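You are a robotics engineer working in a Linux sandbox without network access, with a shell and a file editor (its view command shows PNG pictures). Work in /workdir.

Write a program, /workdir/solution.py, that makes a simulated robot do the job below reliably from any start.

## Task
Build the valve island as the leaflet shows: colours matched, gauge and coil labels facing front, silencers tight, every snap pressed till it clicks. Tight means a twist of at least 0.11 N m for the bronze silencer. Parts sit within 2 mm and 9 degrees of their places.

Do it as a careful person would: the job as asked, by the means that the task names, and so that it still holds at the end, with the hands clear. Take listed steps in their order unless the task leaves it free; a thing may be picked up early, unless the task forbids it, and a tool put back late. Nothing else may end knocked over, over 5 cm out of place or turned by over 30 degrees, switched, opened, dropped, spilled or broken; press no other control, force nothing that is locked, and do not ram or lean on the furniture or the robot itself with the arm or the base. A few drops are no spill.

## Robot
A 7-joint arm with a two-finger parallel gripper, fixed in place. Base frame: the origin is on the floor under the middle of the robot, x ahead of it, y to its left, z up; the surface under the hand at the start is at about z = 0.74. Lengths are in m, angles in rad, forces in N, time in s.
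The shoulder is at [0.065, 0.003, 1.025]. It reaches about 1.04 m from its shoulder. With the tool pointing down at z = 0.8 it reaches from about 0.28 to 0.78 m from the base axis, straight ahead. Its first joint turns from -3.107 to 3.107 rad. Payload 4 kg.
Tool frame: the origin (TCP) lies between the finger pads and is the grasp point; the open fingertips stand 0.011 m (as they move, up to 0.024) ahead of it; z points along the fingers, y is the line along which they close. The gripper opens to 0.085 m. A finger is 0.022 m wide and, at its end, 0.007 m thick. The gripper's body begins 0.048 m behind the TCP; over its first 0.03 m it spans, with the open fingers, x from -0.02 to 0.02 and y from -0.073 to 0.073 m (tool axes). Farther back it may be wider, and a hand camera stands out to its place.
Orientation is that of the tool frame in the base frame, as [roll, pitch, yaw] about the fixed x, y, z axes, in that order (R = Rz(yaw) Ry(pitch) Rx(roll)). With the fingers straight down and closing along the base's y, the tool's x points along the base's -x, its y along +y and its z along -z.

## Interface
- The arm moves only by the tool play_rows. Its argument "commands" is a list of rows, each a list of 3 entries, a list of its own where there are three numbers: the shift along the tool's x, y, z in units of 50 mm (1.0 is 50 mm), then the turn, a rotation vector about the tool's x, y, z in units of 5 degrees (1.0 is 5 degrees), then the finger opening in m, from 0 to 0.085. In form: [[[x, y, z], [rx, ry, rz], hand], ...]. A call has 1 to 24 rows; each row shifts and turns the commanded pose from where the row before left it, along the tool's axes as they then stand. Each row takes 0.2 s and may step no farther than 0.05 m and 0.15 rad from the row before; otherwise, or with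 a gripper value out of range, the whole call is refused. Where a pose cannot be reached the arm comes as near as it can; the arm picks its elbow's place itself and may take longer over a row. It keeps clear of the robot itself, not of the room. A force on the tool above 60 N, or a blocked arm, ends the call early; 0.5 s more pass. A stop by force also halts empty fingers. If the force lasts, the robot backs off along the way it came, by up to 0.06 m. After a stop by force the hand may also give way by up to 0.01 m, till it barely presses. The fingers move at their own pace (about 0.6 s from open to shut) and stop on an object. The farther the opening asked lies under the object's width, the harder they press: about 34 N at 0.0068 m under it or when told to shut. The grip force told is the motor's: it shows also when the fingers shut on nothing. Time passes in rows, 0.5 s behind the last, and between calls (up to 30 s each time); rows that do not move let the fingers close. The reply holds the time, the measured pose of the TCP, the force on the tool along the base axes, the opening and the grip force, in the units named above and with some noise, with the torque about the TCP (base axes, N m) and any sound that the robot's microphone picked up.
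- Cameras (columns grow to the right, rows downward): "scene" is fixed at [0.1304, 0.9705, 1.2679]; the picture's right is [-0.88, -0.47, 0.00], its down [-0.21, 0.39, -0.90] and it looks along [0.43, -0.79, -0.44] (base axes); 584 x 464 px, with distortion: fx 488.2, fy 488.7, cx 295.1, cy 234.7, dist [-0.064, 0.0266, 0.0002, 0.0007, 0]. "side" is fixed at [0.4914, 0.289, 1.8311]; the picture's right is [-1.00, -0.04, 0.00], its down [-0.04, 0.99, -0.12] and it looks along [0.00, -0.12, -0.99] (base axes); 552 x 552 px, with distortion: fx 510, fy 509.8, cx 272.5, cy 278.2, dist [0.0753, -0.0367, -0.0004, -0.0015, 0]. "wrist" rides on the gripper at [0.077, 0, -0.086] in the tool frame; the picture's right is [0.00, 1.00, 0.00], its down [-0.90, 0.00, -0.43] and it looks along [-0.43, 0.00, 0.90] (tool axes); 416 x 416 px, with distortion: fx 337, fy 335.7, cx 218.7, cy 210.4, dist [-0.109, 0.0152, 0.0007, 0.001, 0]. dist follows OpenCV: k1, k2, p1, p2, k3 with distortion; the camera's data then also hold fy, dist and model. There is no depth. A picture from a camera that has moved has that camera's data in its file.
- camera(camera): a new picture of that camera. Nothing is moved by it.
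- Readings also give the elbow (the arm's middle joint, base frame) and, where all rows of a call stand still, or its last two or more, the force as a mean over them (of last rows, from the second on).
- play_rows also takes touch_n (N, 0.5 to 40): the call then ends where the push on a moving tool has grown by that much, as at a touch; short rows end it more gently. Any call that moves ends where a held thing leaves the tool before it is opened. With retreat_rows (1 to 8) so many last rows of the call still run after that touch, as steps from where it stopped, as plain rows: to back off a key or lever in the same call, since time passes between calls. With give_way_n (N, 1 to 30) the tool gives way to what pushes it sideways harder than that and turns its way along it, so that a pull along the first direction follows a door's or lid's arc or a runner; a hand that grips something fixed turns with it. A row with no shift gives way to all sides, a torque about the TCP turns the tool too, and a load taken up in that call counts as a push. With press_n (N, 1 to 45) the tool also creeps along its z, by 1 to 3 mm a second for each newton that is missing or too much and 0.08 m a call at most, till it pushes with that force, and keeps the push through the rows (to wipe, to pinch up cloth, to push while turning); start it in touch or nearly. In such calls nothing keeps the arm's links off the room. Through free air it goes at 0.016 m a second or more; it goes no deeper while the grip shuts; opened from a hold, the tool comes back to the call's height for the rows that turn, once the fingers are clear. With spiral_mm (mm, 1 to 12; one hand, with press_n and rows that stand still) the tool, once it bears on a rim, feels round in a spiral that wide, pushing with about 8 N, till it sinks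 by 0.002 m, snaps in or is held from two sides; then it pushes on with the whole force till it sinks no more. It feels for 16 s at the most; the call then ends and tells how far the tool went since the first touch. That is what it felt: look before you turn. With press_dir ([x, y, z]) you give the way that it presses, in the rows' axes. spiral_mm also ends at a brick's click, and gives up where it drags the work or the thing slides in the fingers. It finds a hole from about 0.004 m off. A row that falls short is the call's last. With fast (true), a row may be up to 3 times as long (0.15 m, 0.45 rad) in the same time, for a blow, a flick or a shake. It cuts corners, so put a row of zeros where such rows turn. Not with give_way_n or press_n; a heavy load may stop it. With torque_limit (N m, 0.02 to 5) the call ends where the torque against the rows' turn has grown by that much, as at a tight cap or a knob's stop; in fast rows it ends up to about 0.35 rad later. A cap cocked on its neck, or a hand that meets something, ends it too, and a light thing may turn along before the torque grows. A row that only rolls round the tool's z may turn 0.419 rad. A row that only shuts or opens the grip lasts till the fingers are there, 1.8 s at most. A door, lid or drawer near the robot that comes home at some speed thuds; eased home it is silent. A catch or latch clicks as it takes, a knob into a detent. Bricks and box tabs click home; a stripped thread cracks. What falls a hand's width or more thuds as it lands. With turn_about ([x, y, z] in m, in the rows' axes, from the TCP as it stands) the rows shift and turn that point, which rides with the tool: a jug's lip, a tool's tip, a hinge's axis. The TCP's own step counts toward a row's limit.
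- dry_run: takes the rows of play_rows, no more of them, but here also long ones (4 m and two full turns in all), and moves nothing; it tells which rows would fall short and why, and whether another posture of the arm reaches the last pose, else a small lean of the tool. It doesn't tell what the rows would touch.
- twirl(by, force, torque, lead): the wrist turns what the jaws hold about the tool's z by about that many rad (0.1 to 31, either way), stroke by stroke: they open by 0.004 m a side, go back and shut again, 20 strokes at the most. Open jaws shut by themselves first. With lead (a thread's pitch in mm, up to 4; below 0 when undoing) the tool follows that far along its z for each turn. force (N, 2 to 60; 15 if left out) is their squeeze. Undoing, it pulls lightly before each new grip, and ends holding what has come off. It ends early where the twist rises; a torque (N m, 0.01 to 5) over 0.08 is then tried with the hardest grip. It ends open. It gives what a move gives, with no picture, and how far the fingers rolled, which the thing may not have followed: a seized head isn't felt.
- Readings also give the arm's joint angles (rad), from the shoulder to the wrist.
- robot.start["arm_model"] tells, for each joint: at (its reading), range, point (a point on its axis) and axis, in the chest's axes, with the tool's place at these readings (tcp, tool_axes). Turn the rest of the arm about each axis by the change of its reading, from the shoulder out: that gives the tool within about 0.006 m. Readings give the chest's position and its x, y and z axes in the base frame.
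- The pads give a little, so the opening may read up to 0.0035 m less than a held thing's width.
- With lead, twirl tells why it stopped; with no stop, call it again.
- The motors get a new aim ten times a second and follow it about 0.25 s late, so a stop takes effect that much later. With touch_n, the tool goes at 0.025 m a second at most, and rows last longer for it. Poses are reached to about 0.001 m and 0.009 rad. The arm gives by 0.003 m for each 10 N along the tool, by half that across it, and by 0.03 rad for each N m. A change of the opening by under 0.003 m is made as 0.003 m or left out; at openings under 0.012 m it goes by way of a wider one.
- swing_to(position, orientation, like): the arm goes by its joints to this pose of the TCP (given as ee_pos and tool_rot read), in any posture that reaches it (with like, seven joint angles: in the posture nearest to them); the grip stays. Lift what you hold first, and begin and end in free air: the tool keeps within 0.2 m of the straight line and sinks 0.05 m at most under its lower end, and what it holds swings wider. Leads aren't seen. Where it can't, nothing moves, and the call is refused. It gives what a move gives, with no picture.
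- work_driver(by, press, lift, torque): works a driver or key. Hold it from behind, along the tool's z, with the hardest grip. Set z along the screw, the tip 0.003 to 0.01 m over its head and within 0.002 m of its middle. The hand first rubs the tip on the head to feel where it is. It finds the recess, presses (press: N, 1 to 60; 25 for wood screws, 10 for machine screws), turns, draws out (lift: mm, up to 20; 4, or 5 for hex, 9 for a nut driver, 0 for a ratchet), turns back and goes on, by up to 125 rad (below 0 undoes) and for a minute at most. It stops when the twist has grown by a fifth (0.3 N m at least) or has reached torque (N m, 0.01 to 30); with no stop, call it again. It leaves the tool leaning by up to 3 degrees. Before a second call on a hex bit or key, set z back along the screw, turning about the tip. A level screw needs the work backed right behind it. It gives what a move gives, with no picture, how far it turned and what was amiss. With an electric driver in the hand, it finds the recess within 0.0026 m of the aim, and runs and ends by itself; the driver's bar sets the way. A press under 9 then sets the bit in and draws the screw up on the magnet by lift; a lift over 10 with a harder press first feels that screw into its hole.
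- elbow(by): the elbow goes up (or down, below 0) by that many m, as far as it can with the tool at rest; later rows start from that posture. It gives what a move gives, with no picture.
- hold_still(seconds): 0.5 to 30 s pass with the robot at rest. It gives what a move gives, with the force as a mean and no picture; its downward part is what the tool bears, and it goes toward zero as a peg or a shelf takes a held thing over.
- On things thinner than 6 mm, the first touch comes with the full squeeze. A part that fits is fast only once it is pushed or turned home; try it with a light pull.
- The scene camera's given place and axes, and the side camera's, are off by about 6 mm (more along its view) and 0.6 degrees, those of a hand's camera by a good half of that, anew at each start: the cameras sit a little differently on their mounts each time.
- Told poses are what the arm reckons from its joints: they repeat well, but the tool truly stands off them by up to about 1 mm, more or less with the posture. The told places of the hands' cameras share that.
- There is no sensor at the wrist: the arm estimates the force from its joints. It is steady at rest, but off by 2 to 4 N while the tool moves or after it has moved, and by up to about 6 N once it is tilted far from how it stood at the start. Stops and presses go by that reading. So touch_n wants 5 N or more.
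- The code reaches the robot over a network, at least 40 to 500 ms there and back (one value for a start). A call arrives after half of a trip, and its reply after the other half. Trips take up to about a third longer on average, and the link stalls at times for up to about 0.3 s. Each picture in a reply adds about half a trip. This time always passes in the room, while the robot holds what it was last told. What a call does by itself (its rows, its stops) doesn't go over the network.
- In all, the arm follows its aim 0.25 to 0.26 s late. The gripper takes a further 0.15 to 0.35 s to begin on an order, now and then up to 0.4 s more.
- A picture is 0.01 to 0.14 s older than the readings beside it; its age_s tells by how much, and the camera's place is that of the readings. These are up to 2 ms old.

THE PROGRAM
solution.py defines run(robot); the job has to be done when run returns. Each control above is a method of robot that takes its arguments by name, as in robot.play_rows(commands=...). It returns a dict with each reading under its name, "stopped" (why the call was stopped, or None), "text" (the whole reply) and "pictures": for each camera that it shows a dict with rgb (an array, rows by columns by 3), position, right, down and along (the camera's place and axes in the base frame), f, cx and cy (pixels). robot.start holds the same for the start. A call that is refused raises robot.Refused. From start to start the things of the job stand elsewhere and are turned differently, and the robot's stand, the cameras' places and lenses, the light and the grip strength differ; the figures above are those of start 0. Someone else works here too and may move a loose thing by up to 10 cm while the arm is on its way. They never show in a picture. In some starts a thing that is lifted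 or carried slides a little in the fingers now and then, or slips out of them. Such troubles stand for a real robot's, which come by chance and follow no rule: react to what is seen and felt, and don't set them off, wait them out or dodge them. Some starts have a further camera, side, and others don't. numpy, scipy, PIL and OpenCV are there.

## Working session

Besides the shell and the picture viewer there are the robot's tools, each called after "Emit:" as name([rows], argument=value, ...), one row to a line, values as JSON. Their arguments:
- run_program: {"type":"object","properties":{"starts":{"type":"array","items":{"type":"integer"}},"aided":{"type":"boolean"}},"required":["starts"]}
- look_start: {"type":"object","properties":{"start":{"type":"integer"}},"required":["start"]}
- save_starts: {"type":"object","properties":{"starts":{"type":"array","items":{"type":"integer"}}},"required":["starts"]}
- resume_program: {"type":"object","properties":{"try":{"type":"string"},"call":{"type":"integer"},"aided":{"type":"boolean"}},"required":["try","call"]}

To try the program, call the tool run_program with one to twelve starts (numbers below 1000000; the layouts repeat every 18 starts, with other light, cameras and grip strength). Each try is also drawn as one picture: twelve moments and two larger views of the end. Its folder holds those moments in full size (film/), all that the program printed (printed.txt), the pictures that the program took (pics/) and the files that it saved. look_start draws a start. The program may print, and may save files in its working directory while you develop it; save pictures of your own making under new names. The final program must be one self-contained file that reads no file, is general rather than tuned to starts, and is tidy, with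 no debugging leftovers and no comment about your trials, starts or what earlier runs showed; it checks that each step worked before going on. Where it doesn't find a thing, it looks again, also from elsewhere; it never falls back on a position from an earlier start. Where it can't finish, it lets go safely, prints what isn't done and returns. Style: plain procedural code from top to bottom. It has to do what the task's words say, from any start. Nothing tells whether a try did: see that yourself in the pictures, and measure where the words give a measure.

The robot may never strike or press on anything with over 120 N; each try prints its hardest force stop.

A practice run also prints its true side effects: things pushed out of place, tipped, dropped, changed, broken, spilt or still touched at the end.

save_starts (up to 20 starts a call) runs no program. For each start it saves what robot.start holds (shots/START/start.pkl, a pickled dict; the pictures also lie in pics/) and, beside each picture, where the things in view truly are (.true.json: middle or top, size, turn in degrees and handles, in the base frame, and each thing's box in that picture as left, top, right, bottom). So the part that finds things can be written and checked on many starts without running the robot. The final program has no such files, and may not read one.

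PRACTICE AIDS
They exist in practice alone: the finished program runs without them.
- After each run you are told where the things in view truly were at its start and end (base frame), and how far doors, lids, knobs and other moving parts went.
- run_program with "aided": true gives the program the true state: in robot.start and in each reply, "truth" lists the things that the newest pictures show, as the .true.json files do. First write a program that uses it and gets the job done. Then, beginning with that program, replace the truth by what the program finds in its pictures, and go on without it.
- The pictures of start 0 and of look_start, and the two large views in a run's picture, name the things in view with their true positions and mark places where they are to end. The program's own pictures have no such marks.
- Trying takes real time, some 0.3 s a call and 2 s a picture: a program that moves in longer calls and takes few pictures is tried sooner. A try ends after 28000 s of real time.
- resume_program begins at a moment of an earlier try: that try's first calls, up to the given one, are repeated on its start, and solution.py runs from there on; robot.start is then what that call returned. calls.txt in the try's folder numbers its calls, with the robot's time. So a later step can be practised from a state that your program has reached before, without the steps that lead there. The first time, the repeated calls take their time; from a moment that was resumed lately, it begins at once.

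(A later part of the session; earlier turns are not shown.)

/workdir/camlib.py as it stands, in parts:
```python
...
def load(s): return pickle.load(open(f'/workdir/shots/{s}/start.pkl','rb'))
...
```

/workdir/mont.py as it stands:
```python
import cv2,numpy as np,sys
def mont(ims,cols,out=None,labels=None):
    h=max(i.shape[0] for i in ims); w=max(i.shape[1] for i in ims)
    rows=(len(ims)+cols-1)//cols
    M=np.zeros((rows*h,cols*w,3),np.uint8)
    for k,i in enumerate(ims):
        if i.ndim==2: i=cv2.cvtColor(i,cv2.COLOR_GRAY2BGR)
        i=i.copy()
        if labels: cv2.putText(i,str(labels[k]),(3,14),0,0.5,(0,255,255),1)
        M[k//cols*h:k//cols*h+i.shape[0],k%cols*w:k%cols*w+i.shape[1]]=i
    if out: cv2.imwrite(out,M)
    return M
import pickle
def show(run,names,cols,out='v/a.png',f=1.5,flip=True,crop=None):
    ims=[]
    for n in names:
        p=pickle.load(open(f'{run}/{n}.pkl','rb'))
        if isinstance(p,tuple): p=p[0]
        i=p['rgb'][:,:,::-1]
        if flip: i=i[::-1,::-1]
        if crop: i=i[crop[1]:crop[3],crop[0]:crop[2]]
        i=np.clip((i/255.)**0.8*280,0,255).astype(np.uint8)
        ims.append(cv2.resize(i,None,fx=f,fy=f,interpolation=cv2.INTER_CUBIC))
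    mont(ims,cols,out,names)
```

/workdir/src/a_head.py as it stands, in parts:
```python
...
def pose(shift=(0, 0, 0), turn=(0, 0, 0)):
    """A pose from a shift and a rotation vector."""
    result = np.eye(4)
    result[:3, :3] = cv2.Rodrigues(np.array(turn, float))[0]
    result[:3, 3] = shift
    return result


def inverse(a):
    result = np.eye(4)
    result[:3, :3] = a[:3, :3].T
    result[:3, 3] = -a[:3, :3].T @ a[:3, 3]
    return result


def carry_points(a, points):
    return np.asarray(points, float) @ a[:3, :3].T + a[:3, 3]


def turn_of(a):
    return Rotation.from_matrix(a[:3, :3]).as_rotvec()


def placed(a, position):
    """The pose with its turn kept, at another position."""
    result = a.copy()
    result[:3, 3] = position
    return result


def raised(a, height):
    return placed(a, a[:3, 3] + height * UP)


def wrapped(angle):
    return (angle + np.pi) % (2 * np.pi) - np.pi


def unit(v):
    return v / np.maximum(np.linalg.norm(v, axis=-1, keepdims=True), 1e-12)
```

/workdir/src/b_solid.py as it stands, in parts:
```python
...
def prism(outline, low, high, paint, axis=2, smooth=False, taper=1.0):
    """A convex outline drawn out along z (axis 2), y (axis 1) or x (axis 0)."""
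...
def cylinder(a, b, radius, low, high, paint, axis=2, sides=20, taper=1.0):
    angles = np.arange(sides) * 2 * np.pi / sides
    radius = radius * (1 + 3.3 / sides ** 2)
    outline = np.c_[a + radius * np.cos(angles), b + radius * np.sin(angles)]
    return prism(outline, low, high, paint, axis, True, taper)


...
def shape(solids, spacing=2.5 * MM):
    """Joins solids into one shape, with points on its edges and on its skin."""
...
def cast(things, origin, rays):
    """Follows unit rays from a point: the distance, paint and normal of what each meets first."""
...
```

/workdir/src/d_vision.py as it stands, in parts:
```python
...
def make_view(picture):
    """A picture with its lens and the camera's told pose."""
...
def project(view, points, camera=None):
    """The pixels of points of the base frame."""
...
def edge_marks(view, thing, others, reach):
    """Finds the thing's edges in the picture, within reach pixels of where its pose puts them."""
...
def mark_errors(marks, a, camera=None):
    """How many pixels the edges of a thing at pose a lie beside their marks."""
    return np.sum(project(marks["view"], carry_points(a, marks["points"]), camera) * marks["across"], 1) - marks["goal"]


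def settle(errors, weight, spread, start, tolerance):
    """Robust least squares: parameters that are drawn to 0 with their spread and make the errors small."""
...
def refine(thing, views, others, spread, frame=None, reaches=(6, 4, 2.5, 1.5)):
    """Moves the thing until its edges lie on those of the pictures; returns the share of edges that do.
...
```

View /workdir/v/a.png

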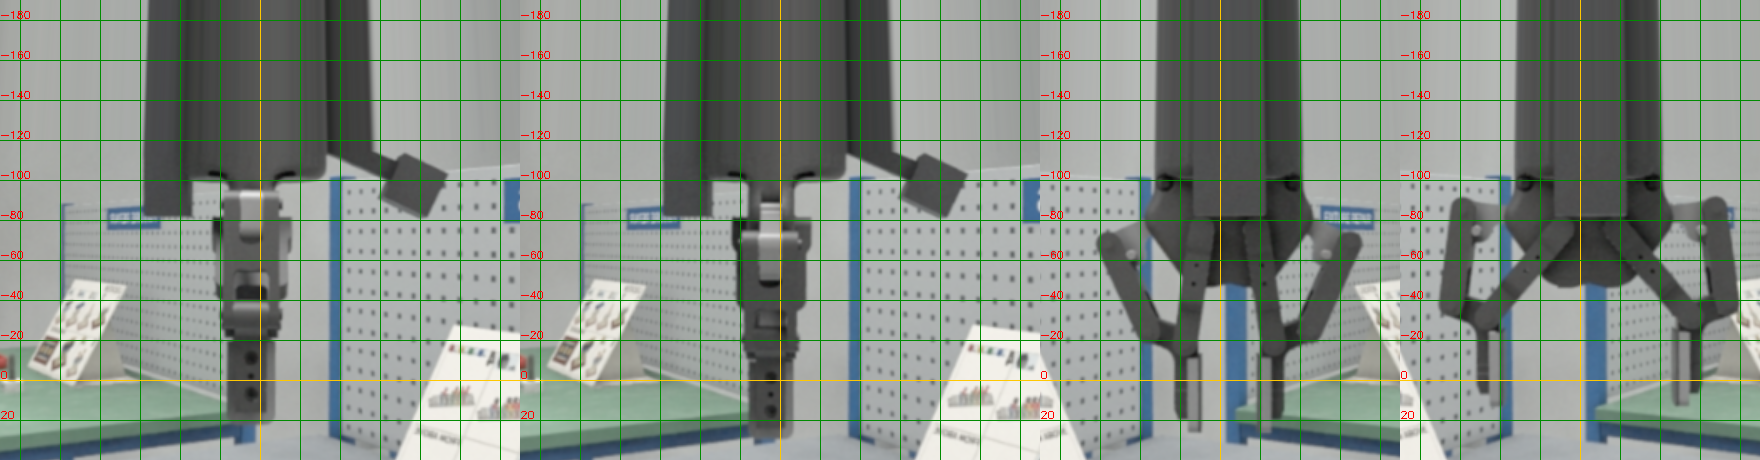

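View /workdir/v/b.png

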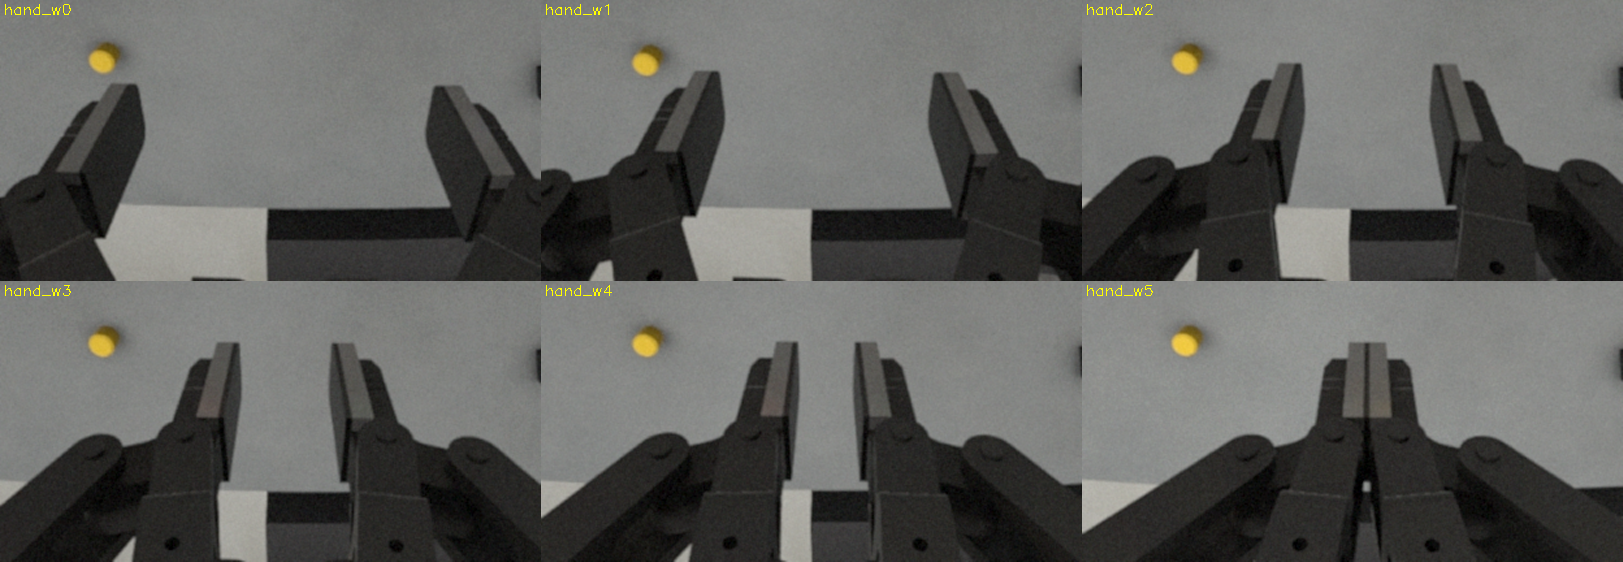

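```bash
cd /workdir/src; cat > a2_paint.py <<'E'
# ---------------------------------------------------------------- paints

# Red, green and blue relative to the bench top, of a face that looks up and of one that looks sideways.
PAINTS = {
    "bench": ((1.0, 1.0, 1.0), (1.0, 1.0, 1.0)),
    "black": ((0.52, 0.5, 0.5), (0.22, 0.22, 0.22)),
    "hole": ((0.15, 0.15, 0.15), (0.15, 0.15, 0.15)),
    "gasket": ((0.7, 0.7, 0.7), (0.4, 0.4, 0.4)),
    "red": ((1.9, 0.45, 0.42), (1.15, 0.22, 0.22)),
    "yellow": ((2.0, 1.6, 0.4), (1.2, 0.95, 0.15)),
    "green": ((0.45, 1.25, 0.65), (0.18, 0.7, 0.33)),
    "blue": ((0.5, 1.0, 1.8), (0.2, 0.5, 1.05)),
    "white": ((2.0, 2.0, 1.9), (1.25, 1.25, 1.2)),
    "alloy": ((2.0, 2.0, 2.0), (0.9, 0.9, 0.9)),
    "grey": ((1.4, 1.4, 1.42), (0.75, 0.75, 0.77)),
    "steel": ((1.5, 1.5, 1.5), (1.0, 1.0, 1.0)),
    "bronze": ((1.6, 1.1, 0.6), (1.1, 0.7, 0.33)),
    "brass": ((1.8, 1.35, 0.45), (1.3, 0.9, 0.25)),
}
PAINT_INDEX = {name: i for i, name in enumerate(PAINTS)}
PAINT_TOP, PAINT_SIDE = np.array(list(PAINTS.values())).transpose(1, 0, 2)


E
cat > c_kit.py <<'E'
# ---------------------------------------------------------------- the kit

STATIONS = {"red": -92, "yellow": -46, "green": 0, "black": 46, "blue": 92}
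COLOURS = ["red", "yellow", "green", "blue"]
RAIL_TOP = 30
EXHAUST_PORTS = [(-146, 24), (-146, -22)]
FITTING_PORT, GAUGE_PORT = (146, -24), (146, 22)
POST_Y, DECK, POST_TOP, COIL_HEIGHT = -14, 23.5, 58.5, 28
HOLDER_TOP, HOLDER_HOLES = 25, (-30, 30)
FILM = 0.05


def rail_shape():
    top = RAIL_TOP
    solids = [box(-124, 124, -46, 46, 0, top, "alloy")]
    for side in (-1, 1):
        solids += [box(124 * side, 168 * side, -46, 46, 0, top, "grey"),
                   box(168 * side, 188 * side, -46, 46, 0, 8, "grey")]
        solids += [cylinder(178 * side, y, 5.9, 8, 13, "black", sides=12) for y in (-32, 32)]
    solids += [cylinder(x, y, 6.6, top, top + FILM, "hole", sides=12) for x, y in EXHAUST_PORTS]
    solids += [cylinder(x, y, 4.3, top, top + FILM, "hole", sides=12) for x, y in (FITTING_PORT, GAUGE_PORT)]
    for colour, x in STATIONS.items():
        gasket = [(12.8, 12), (10, 14.8), (-10, 14.8), (-12.8, 12), (-12.8, -12), (-10, -14.8), (10, -14.8), (12.8, -12)]
        solids += [prism(np.add(gasket, (x, 0)), top, top + FILM, "gasket"),
                   box(x - 14.9, x + 14.9, -44.1, -34.7, top, top + FILM, colour),
                   prism([(x - 16.8, 7.5), (x + 16.8, 7.5), (x + 16.8, 25), (x - 16.8, 25)], -46, -46 - FILM, colour, 1),
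                   cylinder(x, -22, 3, top, top + 7, "steel", sides=8),
                   cylinder(x, 22, 4.1, top, top + 6, "steel", sides=8)]
    return shape(solids, 5 * MM)


def valve_shape(colour):
    return shape([box(-13.9, 13.9, -31.9, 31.9, 0, 8.5, "black"), box(-13.9, 13.9, -31.9, 31.9, 8.5, DECK, colour),
                  box(-13.9, 13.9, 0, 31.9, DECK, 35.5, colour),
                  cylinder(0, 8.5, 6, 35.5, 38, "white", sides=12), cylinder(0, 23.5, 6, 35.5, 38, "white", sides=12),
                  cylinder(0, POST_Y, 4, DECK, POST_TOP - 2, "steel", sides=12),
                  cylinder(0, POST_Y, 4, POST_TOP - 2, POST_TOP, "steel", sides=12, taper=0.7),
                  prism([(-11.5, 12), (11.5, 12), (11.5, 20), (-11.5, 20)], -31.9, -31.9 - FILM, "white", 1)], 3 * MM)


def plate_shape():
    return shape([box(-14, 14, -31.9, 31.9, 0, 17, "black"), box(-12.2, 12.2, -6.2, 6.2, 17, 17 + FILM, "white")], 3 * MM)


def coil_shape():
    return shape([box(-12, 12, -12.9, 12.9, 0, COIL_HEIGHT, "black"), box(-9, 9, -22.8, -12.9, 5, 23, "grey"),
                  cylinder(0, 0, 4.9, COIL_HEIGHT, COIL_HEIGHT + FILM, "hole", sides=12),
                  cylinder(0, 0, 4.9, 0, -FILM, "hole", sides=12)])


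def cap_shape(colour):
    return shape([cylinder(0, 0, 8.45, 0, 12.2, colour), cylinder(0, 0, 4.2, 0, -FILM, "hole", sides=12)], 2 * MM)


def silencer_shape():
    hexagon = [(11.5 * np.cos(a), 11.5 * np.sin(a)) for a in np.arange(6) * 60 * DEG]
    return shape([cylinder(0, 0, 6.3, -9, 0, "brass", sides=12), prism(hexagon, 0, 7, "brass"),
                  cylinder(0, 0, 9.5, 7, 39.5, "bronze")])


def gauge_shape():
    return shape([cylinder(0, 0, 4, -18, 0, "brass", sides=12), box(-7, 7, -7, 7, 0, 12, "brass"),
                  cylinder(0, 30.3, 19.8, -11.8, 11.8, "black", axis=1, sides=28),
                  cylinder(0, 30.3, 18, -11.8, -11.8 - FILM, "white", axis=1, sides=24)], 3 * MM)


def fitting_shape():
    return shape([cylinder(0, 0, 3.8, -17, 0, "white", sides=12), cylinder(0, 0, 9.2, 0, 24, "white"),
                  cylinder(0, 0, 8.5, 24, 27.5, "blue")])


def holder_shape():
    holes = [cylinder(x, 0, 4.6, HOLDER_TOP, HOLDER_TOP + FILM, "hole", sides=12) for x in HOLDER_HOLES]
    return shape([box(-55, 55, -20, 20, 0, HOLDER_TOP, "white")] + holes, 5 * MM)


def leaflet_shape():
    return shape([prism([(0, 3), (148.5, 260), (152, 258), (3.5, 0)], -210, 210, "white", axis=0)], 20 * MM)


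# ---------------------------------------------------------------- the hand

FULL_OPENING = 0.085
HAND_SHAPES = {}


def tip_reach(opening):
    """How far the fingertips stand ahead of the TCP; they swing on links of 57.5 mm."""
    return np.sqrt(0.0575 ** 2 - (opening / 2 - 0.0055) ** 2) - 0.033


def hand_shape(opening):
    """Fingers, linkage, body and camera in the tool frame."""
    key = round(opening / MM * 2)
    if key not in HAND_SHAPES:
        gap, tip = key / 4, tip_reach(key / 2 * MM) / MM
        knee_y, knee_z = np.interp(gap, [0, 14, 42.5], [60, 66, 74]), np.interp(gap, [0, 14, 42.5], [-62, -70, -86])
        solids = [box(-20, 20, -25, 25, -100, -48, "black"), box(-20, 20, -42, 42, -100, -66, "black"),
                  box(-54, -30, -21, 21, -128, -82, "black"), cylinder(0, 0, 40, -150, -100, "black", sides=10),
                  cylinder(0, 0, 47, -290, -150, "black", sides=10), box(30, 80, -46, 46, -185, -150, "black"),
                  prism([(63, -93), (87, -80), (100, -103), (76, -116)], -15, 15, "black", axis=1)]
        for side in (-1, 1):
            for half, outline in [(11, [(gap, tip), (gap + 7.3, tip), (gap + 7.3, tip - 38), (gap, tip - 38)]),
                                  (8, [(gap + 7.3, tip - 6), (gap + 13, tip - 7), (gap + 14.5, tip - 38), (gap + 7.3, tip - 38)]),
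                                  (14, [(gap + 14, tip - 37), (gap + 28, tip - 44), (knee_y + 1, knee_z), (knee_y - 14, knee_z - 6)]),
                                  (18, [(gap + 2, tip - 42), (gap + 8, tip - 36), (gap + 16, tip - 42), (20, -78), (7, -72)])]:
                solids.append(prism(np.multiply(outline, (side, 1)), -half, half, "black", axis=0))
        s = shape(solids, 7 * MM)
        s["points"] = np.vstack([s["skin"], s["edge"], s["corners"]])
        s["points"] = s["points"][(s["points"][:, 2] > -0.13) | (np.arange(len(s["points"])) % 4 == 0)]
        HAND_SHAPES[key] = s
    return HAND_SHAPES[key]


E
cd ..; cat > build.py <<'E'
import sys,re
def build(parts,dev=True):
    t=''.join(open('/workdir/src/'+p+'.py').read() for p in parts)
    if not dev: t=''.join(l for l in t.splitlines(True) if '#DEV' not in l)
    return t
BASE=['a_head','a2_paint','b_solid','c_kit','d_vision']
E
cat > src/e_arm.py <<'E'
# ---------------------------------------------------------------- the arm

STATE = {}
CAMERA_ON_TOOL = pose([0.077, 0, -0.087], [0, -0.4445, 0]) @ pose(turn=[0, 0, 90 * DEG])


class Trouble(Exception):
    """A step did not work; it may be tried again."""


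def take_reading(reply):
    STATE["tool"] = pose(reply["ee_pos"], Rotation.from_euler("xyz", reply["tool_rot"]).as_rotvec())
    STATE["width"], STATE["force"] = reply["width"], np.array(reply["ft_force"])
    STATE["reply"] = reply
    return reply


def measure_arm(start):
    """Takes the shoulder's place and the lengths of the arm's parts from the robot's own data."""
    model = start["arm_model"]
    points = np.array(model["point"])
    chest = np.array(start["chest position"])
    STATE["shoulder"] = chest + np.array(start["chest axes"]).T @ np.array([*points[0, :2], points[1, 2]])
    STATE["lengths"] = [np.linalg.norm(a - b) for a, b in
                        [(points[1], points[3]), (points[3], points[5]), (points[5], np.array(model["tcp"]))]]


def tool_pose(position, heading, lean=0.0):
    """Fingers down with the camera's side towards heading; lean swings the fingertips to that side."""
    return pose(position, [0, 0, heading]) @ pose(turn=[0, -lean, 0]) @ pose(turn=[np.pi, 0, 0])


def heading_of(tool):
    return np.arctan2(tool[0, 1], -tool[1, 1])


def bearing_of(point):
    return np.arctan2(*(point[:2] - STATE["shoulder"][:2])[::-1])


def posture_for(tool):
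    """The joint angles with the elbow straight up, or None if the wrist is out of reach."""
    upper, fore, hand = STATE["lengths"]
    wrist = tool[:3, 3] - hand * tool[:3, 2] - STATE["shoulder"]
    span = np.linalg.norm(wrist)
    if not 0.27 < span < upper + fore - 0.012:
        return None
    bearing = np.arctan2(wrist[1], wrist[0])
    elbow = np.arccos((span ** 2 - upper ** 2 - fore ** 2) / (2 * upper * fore))
    shoulder = np.arccos(wrist[2] / span) - np.arctan2(fore * np.sin(elbow), upper + fore * np.cos(elbow))
    forearm = pose(turn=[0, 0, bearing]) @ pose(turn=[0, shoulder + elbow, 0])
    local = forearm[:3, :3].T @ tool[:3, :3]
    roll = np.arctan2(local[1, 2], local[0, 2])
    roll = wrapped(2 * roll) / 2
    local = pose(turn=[0, 0, -roll])[:3, :3] @ local
    bend = np.arctan2(local[0, 2], local[2, 2])
    return np.array([bearing, shoulder, 0, elbow, roll, bend, np.arctan2(-local[1, 0], -local[1, 1])])


def in_reach(tool):
    joints = posture_for(tool)
    return (joints is not None and abs(joints[5]) < 1.95 and abs(joints[6]) < 2.85
            and abs(wrapped(heading_of(tool) - bearing_of(tool[:3, 3]))) < 2.85)


def rows_through(poses, opening, step=0.045, turn=0.14):
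    """The rows that take the tool in straight lines from where it is through the poses."""
    rows, here = [], STATE["tool"]
    for goal in poses:
        shift, rotation = goal[:3, 3] - here[:3, 3], turn_of(inverse(here) @ goal)
        n = max(1, int(np.ceil(max(np.linalg.norm(shift) / step, np.linalg.norm(rotation) / turn))))
        for k in range(n):
            axes = (here @ pose(turn=rotation * k / n))[:3, :3]
            rows.append([(shift @ axes / n / 0.05).tolist(), (rotation / n / (5 * DEG)).tolist(), opening])
        here = goal
    return rows


def still_rows(count):
    return [[[0, 0, 0], [0, 0, 0], STATE["opening"]]] * count


def play(rows, **options):
    """Plays the rows, 24 to a call, until one of the calls is stopped."""
    for k in range(0, len(rows), 24):
        reply = take_reading(STATE["robot"].play_rows(commands=rows[k:k + 24], **options))
        if reply["stopped"]:
            break
    return reply


def move(*poses, step=0.045, turn=0.14, **options):
    return play(rows_through(poses, STATE["opening"], step, turn), **options)


def move_exactly(goal, tolerance=0.35 * MM):
    """The joints stick a little, so the last part of the way is made up in small corrections."""
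    for _ in range(5):
        play(rows_through([goal], STATE["opening"], 0.015) + still_rows(1))
        if np.linalg.norm((STATE["tool"] - goal)[:2, 3]) < tolerance and abs(STATE["tool"][2, 3] - goal[2, 3]) < 1 * MM:
            break


def set_fingers(opening):
    STATE["opening"] = float(np.clip(opening, 0, FULL_OPENING))
    return play(still_rows(3))


def take_view():
    """A picture of the hand camera, taken at rest."""
    take_reading(STATE["robot"].hold_still(seconds=0.5))
    picture = STATE["robot"].camera(camera="wrist")["pictures"]["wrist"]
    view = make_view(picture)
    view["tool"] = STATE["tool"]
    view["pose"] = view["tool"] @ STATE["camera"]
    view["hand"] = [{"shape": hand_shape(STATE["width"]), "pose": view["tool"]}]
    dev_keep(picture, view)  #DEV
    return view


def tool_for_view(target, heading, lean, distance):
    """The tool's pose from which the camera looks straight at the target."""
    tool = tool_pose([0, 0, 0], heading, lean)
    return placed(tool, target - carry_points(tool @ STATE["camera"], [0, 0, distance]))


E
cat > src/dev.py <<'E'
import pickle, time  #DEV
DEV = {"n": 0, "tag": "", "t0": time.time()}  #DEV
def dev_keep(picture, view):  #DEV
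    DEV["n"] += 1; view["n"] = DEV["n"]  #DEV
    world = {k: t["pose"] for k, t in STATE.get("things", {}).items()}  #DEV
    pickle.dump(dict(picture=picture, tool=view["tool"], width=STATE["width"], camera=STATE["camera"], tag=DEV["tag"], world=world, held=(STATE["held"]["name"], STATE["held"].get("in_hand")) if STATE.get("held") else None, bench=STATE.get("bench"), t=STATE["reply"]["t"]), open(f"v{DEV['n']:03d}.pkl", "wb"))  #DEV
def log(*a):  #DEV
    with np.printoptions(suppress=True, precision=4, linewidth=200):  #DEV
        print(f"[{STATE['reply']['t']:.0f}s v{DEV['n']}]", *a, file=DEV.setdefault("f", open("log.txt", "a")), flush=True)  #DEV
def tell(tag, r=None):  #DEV
    r = r or STATE["reply"]  #DEV
    skip = ("t", "ee_pos", "tool_rot", "ft_force", "ft_torque", "width", "finger_force", "joint angles", "elbow", "chest position", "chest axes", "text", "pictures", "truth", "joints allow a turn about the tool's z of")  #DEV
    log(tag, r["ee_pos"], "F", r["ft_force"], "T", r["ft_torque"], "w", r["width"], r["finger_force"], {k: v for k, v in r.items() if k not in skip and v is not None} or "")  #DEV
E
python3 - <<'E'
import sys; sys.path.insert(0,'/workdir')
from build import *
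exec(build(BASE+['e_arm']))
import pickle,glob
np.set_printoptions(suppress=True,precision=3,linewidth=200)
d=pickle.load(open('shots/9/start.pkl','rb'));measure_arm(d);print(STATE)
print(CAMERA_ON_TOOL)
for f in sorted(glob.glob('runs/005_start9/*.pkl'))[::5]:
    p,r=pickle.load(open(f,'rb'));take_reading(r)
    print(np.array(r['joint angles']),posture_for(STATE['tool']),heading_of(STATE['tool']).round(2))
    if 'hand' not in f: print('    ',turn_of(inverse(STATE['tool']@CAMERA_ON_TOOL)@make_view(p)['told']))
E
```

```text
{'shoulder': array([0.06 , 0.   , 1.025]), 'lengths': [np.float64(0.42077610435955126), np.float64(0.3144460208048434), np.float64(0.30950027463638863)]}
[[ 0.    -0.903 -0.43   0.077]
 [ 1.     0.     0.     0.   ]
 [ 0.    -0.43   0.903 -0.087]
 [ 0.     0.     0.     1.   ]]
[ 0.134  0.396 -0.068  2.382  0.515  0.419  1.072] [ 0.191  0.394  0.     2.385 -0.46   0.405 -1.127] 1.75
     [ 0.001  0.    -0.001]
[ 0.763  0.674 -0.304  1.794  0.471  0.838  0.744] [ 0.968  0.646  0.     1.803 -0.228  0.78  -0.961] 2.1
     [0.001 0.001 0.001]
[ 0.197  0.988  0.546  0.909 -0.293  1.278 -1.199] [-0.005  0.957  0.     0.895 -0.182  1.263  1.441] -1.39
     [-0.001  0.001 -0.001]
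[ 1.201  0.62   0.155  1.138 -0.089  1.388 -1.578] [ 1.123  0.621  0.     1.135 -0.002  1.385  1.644] -0.52
[ 1.203  0.621  0.157  1.138 -0.091  1.388 -1.587] [ 1.125  0.623  0.     1.134 -0.002  1.384  1.652] -0.53
[ 0.145  0.757 -0.264  1.368  0.204  1.045  0.953] [ 0.29   0.737  0.     1.377  0.004  1.03  -1.108] 1.4
     [-0. -0. -0.]
[ 0.382  1.37   0.035  0.044 -0.178  2.054 -0.426] None 0.0
     [ 0.    -0.    -0.002]
[ 0.319  1.206 -0.316  0.405  0.058  1.447  1.148] [ 0.375  1.19   0.     0.41   0.243  1.457 -1.216] 1.57
     [ 0.001  0.001 -0.001]
```

```bash
cd /workdir; cat > src/x_exp.py <<'E'
def calibrate(rail, views):
    """Finds the camera's true place on the tool and the rail's pose from several views of the rail."""
    marks = []
    for view in views:
        trial = dict(rail)
        if refine(trial, [view], view["hand"], [8 * MM] * 3 + [0.015] * 3, reaches=(12, 8, 5, 3, 2)) > 0.5:
            marks.append(edge_marks(view, trial, view["hand"], 1.5))
    first = rail["pose"]

    def unpack(x):
        return CAMERA_ON_TOOL @ pose(x[:3], x[3:6]), pose(x[6:9]) @ first @ pose(turn=[0, 0, x[9]])

    def errors(x):
        camera, a = unpack(x)
        return np.concatenate([mark_errors(m, pose(x[10 + 3 * k:13 + 3 * k]) @ a, m["view"]["tool"] @ camera)
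                               for k, m in enumerate(marks)])

    spread = np.array([4 * MM] * 3 + [0.008] * 3 + [20 * MM] * 3 + [0.1] + [0.03 * MM] * 3 * len(marks))
    x = np.zeros(len(spread))
    for tolerance in (10, 3, 1, 1):
        x = settle(errors, np.concatenate([m["weight"] for m in marks]), spread, x, tolerance)
    STATE["camera"], rail["pose"] = unpack(x)
    log("cal", len(marks), x[:6], rail["pose"][:3, 3], turn_of(rail["pose"]) / DEG, np.median(np.abs(errors(x))))


def travel(goal, height=0.87):
    here = STATE["tool"]
    top = max(height, here[2, 3], goal[2, 3])
    return move(placed(here, [*here[:2, 3], top]), placed(goal, [*goal[:2, 3], top]), goal)


def grasp_pose(a, point, over, width, lean=0):
    t = tool_pose([0, 0, 0], 90 * DEG, lean)
    return a @ placed(t, np.array(point) * MM + t[:3, 2] * (over * MM - tip_reach(width * MM)))


def begin(robot):
    STATE.update(robot=robot, opening=FULL_OPENING, camera=CAMERA_ON_TOOL, things={})
    take_reading(robot.start)
    measure_arm(robot.start)


def look_at(thing, heading, lean=0, d=0.17):
    travel(tool_for_view(carry_points(thing["pose"], thing["shape"]["middle"]), heading, lean, d))
    v = take_view()
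    a = refine(thing, [v], v["hand"], [5 * MM, 5 * MM, 1e-5, 1e-5, 1e-5, 0.1])
    log("look", a, thing["pose"][:3, 3], turn_of(thing["pose"]) / DEG)


def fetch(thing, point, over, width, lean=0, gap=10):
    g = grasp_pose(thing["pose"], point, over, width, lean)
    STATE["opening"] = (width + gap) * MM
    travel(raised(g, 0.03)); move_exactly(raised(g, 0.03)); move(g, step=0.015, touch_n=8); tell("down")
    set_fingers(0); tell("shut")
    thing["in_hand"] = inverse(STATE["tool"]) @ thing["pose"]
    move(raised(g, 0.03), step=0.015); tell("up")


def bring(thing, target, above, offset=(0, 0, 0)):
    travel(raised(target @ inverse(thing["in_hand"]), 0.03 + above), 0.9)
    v = take_view()
    thing["pose"] = v["tool"] @ thing["in_hand"]
    before = thing["pose"]
    rail = dict(STATE["things"]["rail"])
    a = refine(thing, [v], v["hand"] + [rail], [3 * MM, 1 * MM, 1 * MM, .01, .1, .01], v["tool"])
    b = refine(rail, [v], v["hand"] + [thing], [1 * MM] * 2 + [1e-5] * 4, reaches=(3, 2))
    thing["in_hand"] = inverse(v["tool"]) @ thing["pose"]
    log("in hand", a, (thing["pose"] - before)[:3, 3], turn_of(thing["pose"] @ inverse(before)) / DEG, "rail", b, (rail["pose"] - STATE["things"]["rail"]["pose"])[:3, 3])
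    g = pose(offset) @ target @ inverse(thing["in_hand"])
    move_exactly(raised(g, above))
    return g


def rel(tag, g):
    log("   ", tag, "rel mm", ((STATE["tool"] - g)[:3, 3] / MM).round(1), STATE["force"], STATE["reply"]["ft_torque"], STATE["width"], STATE["reply"]["stopped"], {k: v for k, v in STATE["reply"].items() if k not in ("t", "ee_pos", "tool_rot", "ft_force", "ft_torque", "width", "finger_force", "joint angles", "elbow", "chest position", "chest axes", "text", "pictures", "truth", "stopped", "joints allow a turn about the tool's z of")} or "")


def push_home(g, below=12, forces=(8, 14, 20, 28, 36)):
    move(raised(g, -0.003), step=0.003, touch_n=6); rel("touch", g)
    for f in forces:
        play(still_rows(6), press_n=f); rel(f"press {f}", g)


def release(width, g):
    move(raised(STATE["tool"], 0.002)); rel("eased", g)
    set_fingers((width + 8) * MM); rel("open", g)
    move(raised(STATE["tool"], 0.05)); rel("left", g)


E
cat > src/x_run.py <<'E'
def run(robot):
    begin(robot)
    goal = tool_pose([0.5, 0.15, 1.0], 0)
    take_reading(robot.swing_to(position=goal[:3, 3].tolist(), orientation=Rotation.from_matrix(goal[:3, :3]).as_euler("xyz").tolist(), like=(posture_for(goal) * [1, 1, 1, 1, -1, 1, -1]).tolist()))
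    Z = lambda s, x, y, yaw, z=0.74: {"shape": s, "pose": pose([x, y, z], [0, 0, yaw * DEG])}
    rail = STATE["things"]["rail"] = Z(rail_shape(), 0.585, 0.15, -90)
    views = []
    for x, h, l in [(-100, 70, 0), (-100, -10, 25), (0, 0, 0), (100, 10, 25), (100, -70, 0)]:
        travel(tool_for_view(carry_points(rail["pose"], [x * MM, 0, 0.03]), h * DEG, l * DEG, 0.2)); views.append(take_view())
    calibrate(rail, views)
    pickle.dump((STATE["camera"], rail["pose"]), open("cal.pkl", "wb"))
    at = lambda x, y, z: rail["pose"] @ pose(np.array([x, y, z]) * MM)
    v = Z(valve_shape("yellow"), 0.588, 0.386, -80)
    look_at(v, 10 * DEG, 10 * DEG, 0.2); fetch(v, [0, 0, 16], 11, 28)
    g = bring(v, at(-46, 0, 30), 0.012); push_home(g); release(28, g)
    c = Z(coil_shape(), 0.488, 0.326, -96); c["pose"] = c["pose"] @ pose([0, 0.005, 0])
    look_at(c, 0); fetch(c, [0, 0, 16], 8, 24)
    g = bring(c, at(-46, -14, 53.5), 0.04); push_home(g); release(24, g)
    c = Z(cap_shape("yellow"), 0.35, 0.32, -90)
    look_at(c, 0); fetch(c, [0, 0, 6], 3.5, 17)
    g = bring(c, at(-46, -14, 81.5), 0.012); push_home(g); release(17, g)
    take_view()
    s = Z(silencer_shape(), 0.715, 0.32, -90, 0.765)
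    look_at(s, 0, 20 * DEG, 0.2); fetch(s, [0, 0, 25], 10, 19, 15 * DEG)
    g = bring(s, at(-146, 24, 30), 0.014); push_home(g, forces=()); release(19, g)
    take_view()
    s["pose"] = at(-146, 24, 36)
    look_at(s, 0, 0, 0.2)
    g = grasp_pose(s["pose"], [0, 0, 25], 10, 19)
    travel(raised(g, 0.04)); move_exactly(raised(g, 0.04)); move(g, step=0.015, touch_n=8); move_exactly(g); rel("at silencer", g)
    for k in range(3):
        r = take_reading(robot.twirl(by=20, torque=0.16, lead=1.3)); rel("twirl", g)
    move(raised(STATE["tool"], 0.05)); take_view()
E
python3 -c "
from build import *
open('solution.py','w').write(build(BASE+['e_arm','dev','x_exp','x_run']))"
```

```text
(no output)
```

Emit:
run_program(starts=[9])

```text
start 9: the program ran to its end; ended at 324 s after 131 calls; force stops 0; side effects: none; picture: runs/007_start9/film.png
truly, at the start (base frame, m): black solenoid coil middle [0.417, 0.407, 0.754], turned -114.0 degrees; black solenoid coil middle [0.488, 0.326, 0.754], turned -96.0 degrees; black solenoid coil middle [0.541, -0.088, 0.754], turned -88.0 degrees; black solenoid coil middle [0.483, -0.15, 0.754], turned -76.0 degrees; red clamp valve middle [0.59, 0.438, 0.769], turned -84.0 degrees; red coil cap middle [0.748, 0.209, 0.747], turned -34.0 degrees; yellow clamp valve middle [0.588, 0.386, 0.769], turned -80.0 degrees; yellow coil cap middle [0.35, 0.32, 0.747], turned 32.0 degrees; green clamp valve middle [0.617, -0.085, 0.769], turned -101.0 degrees; green coil cap middle [0.662, 0.286, 0.747], turned 120.0 degrees; blue clamp valve middle [0.592, -0.197, 0.769], turned -107.0 degrees; blue coil cap middle [0.46, 0.146, 0.747], turned -71.0 degrees; black blanking plate middle [0.338, -0.01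, 0.748], turned -162.0 degrees; bronze silencer middle [0.715, 0.38, 0.78], turned -90.0 degrees; bronze silencer middle [0.715, 0.32, 0.78], turned -90.0 degrees; pressure gauge middle [0.715, -0.08, 0.781], turned -90.0 degrees
truly, at the end (base frame, m): black solenoid coil middle [0.417, 0.407, 0.754], turned -114.0 degrees; black solenoid coil middle [0.566, 0.197, 0.808], turned -90.0 degrees; black solenoid coil middle [0.541, -0.088, 0.754], turned -88.0 degrees; black solenoid coil middle [0.483, -0.15, 0.754], turned -76.0 degrees; red clamp valve middle [0.59, 0.439, 0.769], turned -84.0 degrees; red coil cap middle [0.748, 0.209, 0.747], turned -34.0 degrees; yellow clamp valve middle [0.585, 0.196, 0.8], turned -90.0 degrees; yellow coil cap middle [0.571, 0.196, 0.829], turned 28.0 degrees; green clamp valve middle [0.617, -0.085, 0.769], turned -101.0 degrees; green coil cap middle [0.662, 0.286, 0.747], turned 120.0 degrees; blue clamp valve middle [0.592, -0.197, 0.769], turned -107.0 degrees; blue coil cap middle [0.46, 0.146, 0.747], turned -71.0 degrees; black blanking plate middle [0.338, -0.01, 0.748], turned -162.0 degrees; bronze silencer middle [0.715, 0.38, 0.78], turned -90.0 degrees; bronze silencer middle [0.609, 0.296, 0.787], turned -96.0 degrees; pressure gauge middle [0.715, -0.08, 0.781], turned -90.0 degrees
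```

```bash
cd /workdir; cat $(ls -d runs/* | tail -1)/log.txt | cut -c1-330
```

```text
[29s v5] cal 5 [ 0.0001  0.0003 -0.0075  0.0087 -0.004  -0.0044] [0.5853 0.1503 0.7407] [  0.       0.     -89.9985] 0.20758945356965341
[34s v6] look 0.8689083530148923 [0.5878 0.3866 0.74  ] [  0.      -0.     -79.7479]
[39s v6] down [0.5891, 0.3878, 0.7757] F [1.1, -1.0, 1.2] T [0.23, 0.15, -0.05] w 0.0385 0.0 {'stopped': "stopped in row 2: the force on the tool changed by as much as was asked; the commanded pose now lies on the row's line, as far along as the tool got", 'stopped in row 2': "the force on the tool changed by as much as was aske
[41s v6] shut [0.588, 0.3865, 0.7747] F [1.0, 1.3, 0.7] T [-0.27, 0.2, -0.09] w 0.0279 30.7 {'mean force': [0.73, 0.94, 0.72]}
[42s v6] up [0.5875, 0.3866, 0.7993] F [0.8, -0.5, -2.4] T [-0.13, 0.14, 0.14] w 0.0279 30.6 
[46s v7] in hand 0.8903490935258195 [0.0003 0.0001 0.001 ] [ 0.0312 -0.2145 -0.0942] rail 0.841706835703932 [-0.     -0.0004 -0.    ]
[54s v7]     touch rel mm [ 0.1 -0.   1.4] [ 0.2  0.2 -0.8] [-0.16, 0.19, 0.03] 0.0279 stopped in row 5: the force on the tool changed by as much as was asked; the commanded pose now lies on the row's line, as far along as the tool got {'stopped in row 5': "the force on the tool changed by as much as was asked; the commanded pos
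[56s v7]     press 8 rel mm [0.2 0.1 1.3] [-2.5 -0.7  7.5] [-0.19, 0.33, 0.07] 0.0279 None {'mean force': [-2.14, -0.65, 6.34]}
[58s v7]     press 14 rel mm [0.1 0.2 1.2] [-4.3 -1.5 12.5] [-0.22, 0.33, 0.05] 0.0279 None {'mean force': [-3.87, -1.3, 11.98]}
[60s v7]     press 20 rel mm [0.2 0.2 1.1] [-6.4 -2.3 19.1] [-0.26, 0.44, 0.06] 0.0279 None {'mean force': [-5.83, -2.1, 18.18]}
[62s v7]     press 28 rel mm [-0.1 -0.   0.2] [-9.  -4.3 27.7] [-0.18, 0.43, 0.16] 0.0279 None {'mean force': [-7.74, -3.47, 25.74], 'heard': 'snap'}
[64s v7]     press 36 rel mm [ 0.5 -0.  -2.2] [-9.7 -3.  33.8] [-0.6, 0.38, 0.13] 0.0279 None {'mean force': [-10.24, -4.15, 33.13]}
[64s v7]     eased rel mm [ 0.5  0.1 -2.2] [-8.2 -3.2 30.1] [-0.31, 0.32, 0.05] 0.0279 None 
[67s v7]     open rel mm [ 0.4  0.1 -2.2] [1.4 0.5 0. ] [-0.27, 0.14, 0.07] 0.0363 None {'mean force': [1.31, 0.41, 0.06]}
[68s v7]     left rel mm [ 0.4 -0.  29.7] [ 1.3  2.2 -0.1] [-0.65, 0.37, -0.01] 0.0363 None 
[71s v8] look 0.9260029893921543 [0.4934 0.3259 0.74  ] [  0.      -0.     -96.4893]
[79s v8] down [0.4933, 0.3254, 0.7713] F [1.5, -0.6, 0.6] T [-0.08, 0.29, -0.03] w 0.0332 0.0 
[80s v8] shut [0.4935, 0.3254, 0.7718] F [1.6, 1.7, 1.7] T [-0.36, 0.15, 0.01] w 0.024 30.3 {'mean force': [1.42, 1.31, 1.39]}
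[82s v8] up [0.4931, 0.326, 0.8024] F [0.7, 1.9, -0.1] T [-0.34, 0.02, -0.19] w 0.024 30.5 
[85s v9] in hand 0.5174315717748462 [-0.0012 -0.0005 -0.0006] [-0.1204 -0.0699 -0.2196] rail 0.7968732314506992 [ 0.0001 -0.0004 -0.    ]
[95s v9]     touch rel mm [-0.7  0.5  1.6] [ 1.   0.2 -0.1] [-0.06, 0.36, -0.09] 0.024 stopped in row 15: the force on the tool changed by as much as was asked; the commanded pose now lies on the row's line, as far along as the tool got {'stopped in row 15': "the force on the tool changed by as much as was asked; the commanded p
[97s v9]     press 8 rel mm [-0.3  0.5 -0.6] [-4.6 -1.2  7.6] [-0.13, 0.19, -0.1] 0.024 None {'mean force': [-3.95, -0.94, 6.27]}
[99s v9]     press 14 rel mm [-0.3  0.5 -0.6] [-6.4 -1.9 12.7] [-0.14, 0.25, -0.08] 0.024 None {'mean force': [-6.33, -1.95, 12.55]}
[101s v9]     press 20 rel mm [-0.3  0.6 -0.6] [-8.5 -2.8 19.4] [-0.15, 0.32, -0.09] 0.024 None {'mean force': [-8.31, -2.75, 18.53]}
[103s v9]     press 28 rel mm [-0.2  0.6 -0.7] [-11.3  -3.9  27.8] [-0.21, 0.45, -0.09] 0.024 None {'mean force': [-11.0, -3.83, 26.67]}
[104s v9]     press 36 rel mm [-0.3  0.2 -1.7] [-12.8  -3.6  34.6] [-0.22, 0.25, -0.07] 0.024 None {'mean force': [-12.63, -3.88, 33.47]}
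[105s v9]     eased rel mm [-0.3  0.2 -1.7] [-11.7  -3.3  32.3] [-0.15, 0.15, 0.01] 0.024 None 
[108s v9]     open rel mm [-0.5  0.1 -1.7] [-0.8  1.1 -0.1] [-0.35, -0.14, 0.06] 0.0319 None {'mean force': [-1.03, 1.06, -0.08]}
[109s v9]     left rel mm [ 0.9 -0.4 29. ] [ 1.6 -0.5  0.2] [0.06, 0.26, 0.05] 0.0319 None 
[112s v10] look 0.9544495682270174 [0.3505 0.3207 0.74  ] [ -0.       0.     -89.4624]
[122s v10] down [0.3509, 0.3207, 0.7674] F [1.2, 0.4, 0.4] T [-0.16, 0.25, -0.09] w 0.0268 0.1 
[123s v10] shut [0.3509, 0.3207, 0.7674] F [1.1, 0.4, 0.4] T [-0.15, 0.27, -0.08] w 0.0167 30.8 {'mean force': [1.13, 0.39, 0.44]}
[124s v10] up [0.3505, 0.3207, 0.7976] F [1.2, 0.9, 0.9] T [-0.14, 0.13, 0.04] w 0.0167 31.2 
[128s v11] in hand 0.4263851836054572 [-0.0005  0.0004  0.    ] [-0.0594 -1.1615 -0.0083] rail 0.7574162580161722 [ 0.0002 -0.0003 -0.    ]
[136s v11]     touch rel mm [-0.5  0.4  1.5] [0.  1.3 0.3] [-0.33, 0.1, 0.04] 0.0167 stopped in row 5: the force on the tool changed by as much as was asked; the commanded pose now lies on the row's line, as far along as the tool got {'stopped in row 5': "the force on the tool changed by as much as was asked; the commanded pose 
[138s v11]     press 8 rel mm [-0.3  0.4  1.1] [-2.3  0.4  8. ] [-0.36, 0.13, 0.04] 0.0167 None {'mean force': [-2.09, 0.51, 7.16]}
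[140s v11]     press 14 rel mm [-0.8  0.2  0.2] [-5.1 -0.9 14.5] [-0.39, 0.18, 0.13] 0.0167 None {'mean force': [-4.61, -0.7, 13.43], 'heard': 'snap'}
[142s v11]     press 20 rel mm [-0.8  0.2  0.2] [-6.3 -2.  19.8] [-0.43, 0.26, 0.12] 0.0167 None {'mean force': [-6.18, -1.62, 19.24]}
[144s v11]     press 28 rel mm [ 0.3  0.4 -2.7] [-10.   -3.8  29.3] [-0.31, 0.19, 0.21] 0.0167 None {'mean force': [-8.03, -3.08, 25.64]}
[146s v11]     press 36 rel mm [ 0.2  0.3 -2.8] [-10.2  -3.6  34.8] [-0.32, 0.13, 0.19] 0.0167 None {'mean force': [-10.51, -3.76, 34.98]}
[147s v11]     eased rel mm [ 0.3  0.3 -2.8] [-8.8 -2.5 30.2] [-0.43, 0.12, 0.17] 0.0167 None 
[149s v11]     open rel mm [ 0.2  0.3 -2.9] [ 0.1  1.  -1.3] [-0.25, 0.12, 0.01] 0.0255 None {'mean force': [-0.01, 0.94, -1.04]}
[150s v11]     left rel mm [ 0.5  1.  28. ] [ 0.4  1.1 -0.5] [-0.12, 0.07, 0.09] 0.0255 None 
[155s v13] look 0.3412446410339687 [0.7161 0.3212 0.765 ] [  0.      -0.     -89.3756]
[160s v13] down [0.7125, 0.3209, 0.803] F [0.3, 1.5, 0.3] T [-0.29, 0.1, -0.06] w 0.0297 0.0 
[163s v13] shut [0.7125, 0.3209, 0.8047] F [-0.7, 1.6, 2.2] T [-0.51, 0.26, -0.06] w 0.02 30.5 {'mean force': [0.19, 1.94, -0.38]}
[164s v13] up [0.7127, 0.3212, 0.8322] F [0.8, 0.0, -1.2] T [-0.06, 0.01, -0.04] w 0.02 31.3 
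[167s v14] in hand 0.3667318896982691 [ 0.0003  0.0007 -0.0004] [-0.14   -2.4228  0.0278] rail 0.5782946848732538 [ 0.0002 -0.0002 -0.    ]
[170s v14]     touch rel mm [0.  0.9 5.3] [0.5 1.3 1.6] [-0.32, 0.14, 0.01] 0.02 stopped in row 5: the force on the tool changed by as much as was asked; the commanded pose now lies on the row's line, as far along as the tool got {'stopped in row 5': "the force on the tool changed by as much as was asked; the commanded pose now 
[171s v14]     eased rel mm [-0.1  0.8  5.3] [1.4 2.7 0.3] [-0.5, 0.25, 0.03] 0.02 None 
[173s v14]     open rel mm [-0.7 -0.2  7.3] [ 0.3  0.3 -0.7] [-0.03, 0.21, -0.11] 0.0275 None {'mean force': [0.43, 0.78, -0.55]}
[174s v14]     left rel mm [-0.7 -0.3 57.2] [ 0.3  0.8 -0.5] [-0.15, 0.12, 0.0] 0.0275 None 
[178s v16] look 0.3459250044677845 [0.6082 0.2965 0.7767] [  0.      -0.     -91.6931]
[186s v16]     at silencer rel mm [-0.1  0.1  0.2] [0.3 2.1 0.4] [-0.26, 0.04, -0.08] 0.0275 None 
[248s v16]     twirl rel mm [ 1.3 -0.2 -3.1] [ 0.5  0.  -0.2] [-0.02, 0.17, -0.01] 0.0297 None {'mean force': [0.58, 0.1, -0.28], 'fingers rolled': 15.184, 'strokes': 6}
[310s v16]     twirl rel mm [ 0.9 -0.8 -5.2] [-0.3  0.7 -1.3] [-0.18, 0.05, -0.04] 0.0297 the twist at the wrist rose to the torque asked for {'mean force': [-0.44, 0.74, -1.11], 'fingers rolled': 10.105, 'strokes': 6}
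[322s v16]     twirl rel mm [ 0.8 -0.9 -5.1] [2.2 0.6 0.7] [-0.17, 0.46, 0.11] 0.0297 the twist at the wrist rose to the torque asked for {'mean force': [2.1, 0.6, 0.72], 'fingers rolled': 0.035, 'strokes': 2}
```

```bash
cd /workdir; cat > dv.py <<'E'
import os; os.environ['OPENBLAS_NUM_THREADS']='1'
import sys,glob,pickle; sys.path.insert(0,'/workdir')
from build import *
from mont import mont
_parts=BASE+['e_arm']+[p for p in ['f_world','g_plan','h_job'] if os.path.exists(f'/workdir/src/{p}.py')]
for _p in _parts: exec(compile(open(f'/workdir/src/{_p}.py').read(),f'/workdir/src/{_p}.py','exec'))
np.set_printoptions(suppress=True,precision=4,linewidth=170)
DEV={'tag':''}
def log(*a): print(*a)
def last(k=-1): return sorted(glob.glob('/workdir/runs/*'))[k]
def rundir(n): return glob.glob(f'/workdir/runs/{n:03d}_*')[0]
def lv(run,n,camera=None):
    d=pickle.load(open(f'{run}/v{n:03d}.pkl','rb'));v=make_view(d['picture']);v['tool']=d['tool'];v['pose']=d['tool']@(d['camera'] if camera is None else camera)
    v['hand']=[{'shape':hand_shape(d['width']),'pose':d['tool']}];v['d']=d;v['n']=n
    return v
def img(v,f=2): 
    return cv2.resize(np.clip((v['d']['picture']['rgb'][:,:,::-1]/255)**.8*270,0,255).astype(np.uint8),None,fx=f,fy=f,interpolation=cv2.INTER_CUBIC)
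def wire(v,things,others=None,f=2,im=None,col=(0,255,0)):
    im=img(v,f) if im is None else im; eye=v['pose'][:3,3]
    for t in things:
        s,a=t['shape'],t['pose'];tw=carry_points(inverse(a),eye)-s['edge']
        l,r=np.sum(tw*s['edge_left'],1)>0,np.sum(tw*s['edge_right'],1)>0
        P=carry_points(a,s['edge'][np.where(s['edge_smooth'],l!=r,l|r)])
        d=cast(things+(others or []),eye,unit(P-eye))[0]
        for p in project(v,P[d>np.linalg.norm(P-eye,axis=1)-.3e-3]):
            q=np.round((p+.5)*f-.5).astype(int)
            if 0<=q[0]<im.shape[1] and 0<=q[1]<im.shape[0]: im[q[1],q[0]]=col; im[q[1]-1,q[0]]=col
    return im
E
python3 - <<'E'
exec(open('/workdir/dv.py').read())
I=[]
for n in (7,9,11,12,14,15,16,17):
    v=lv(last(),n); I.append(wire(v,v['hand'],f=2)[330:770,210:650])
mont(I,4,'v/a.png')
E
```

```text
(no output)
```

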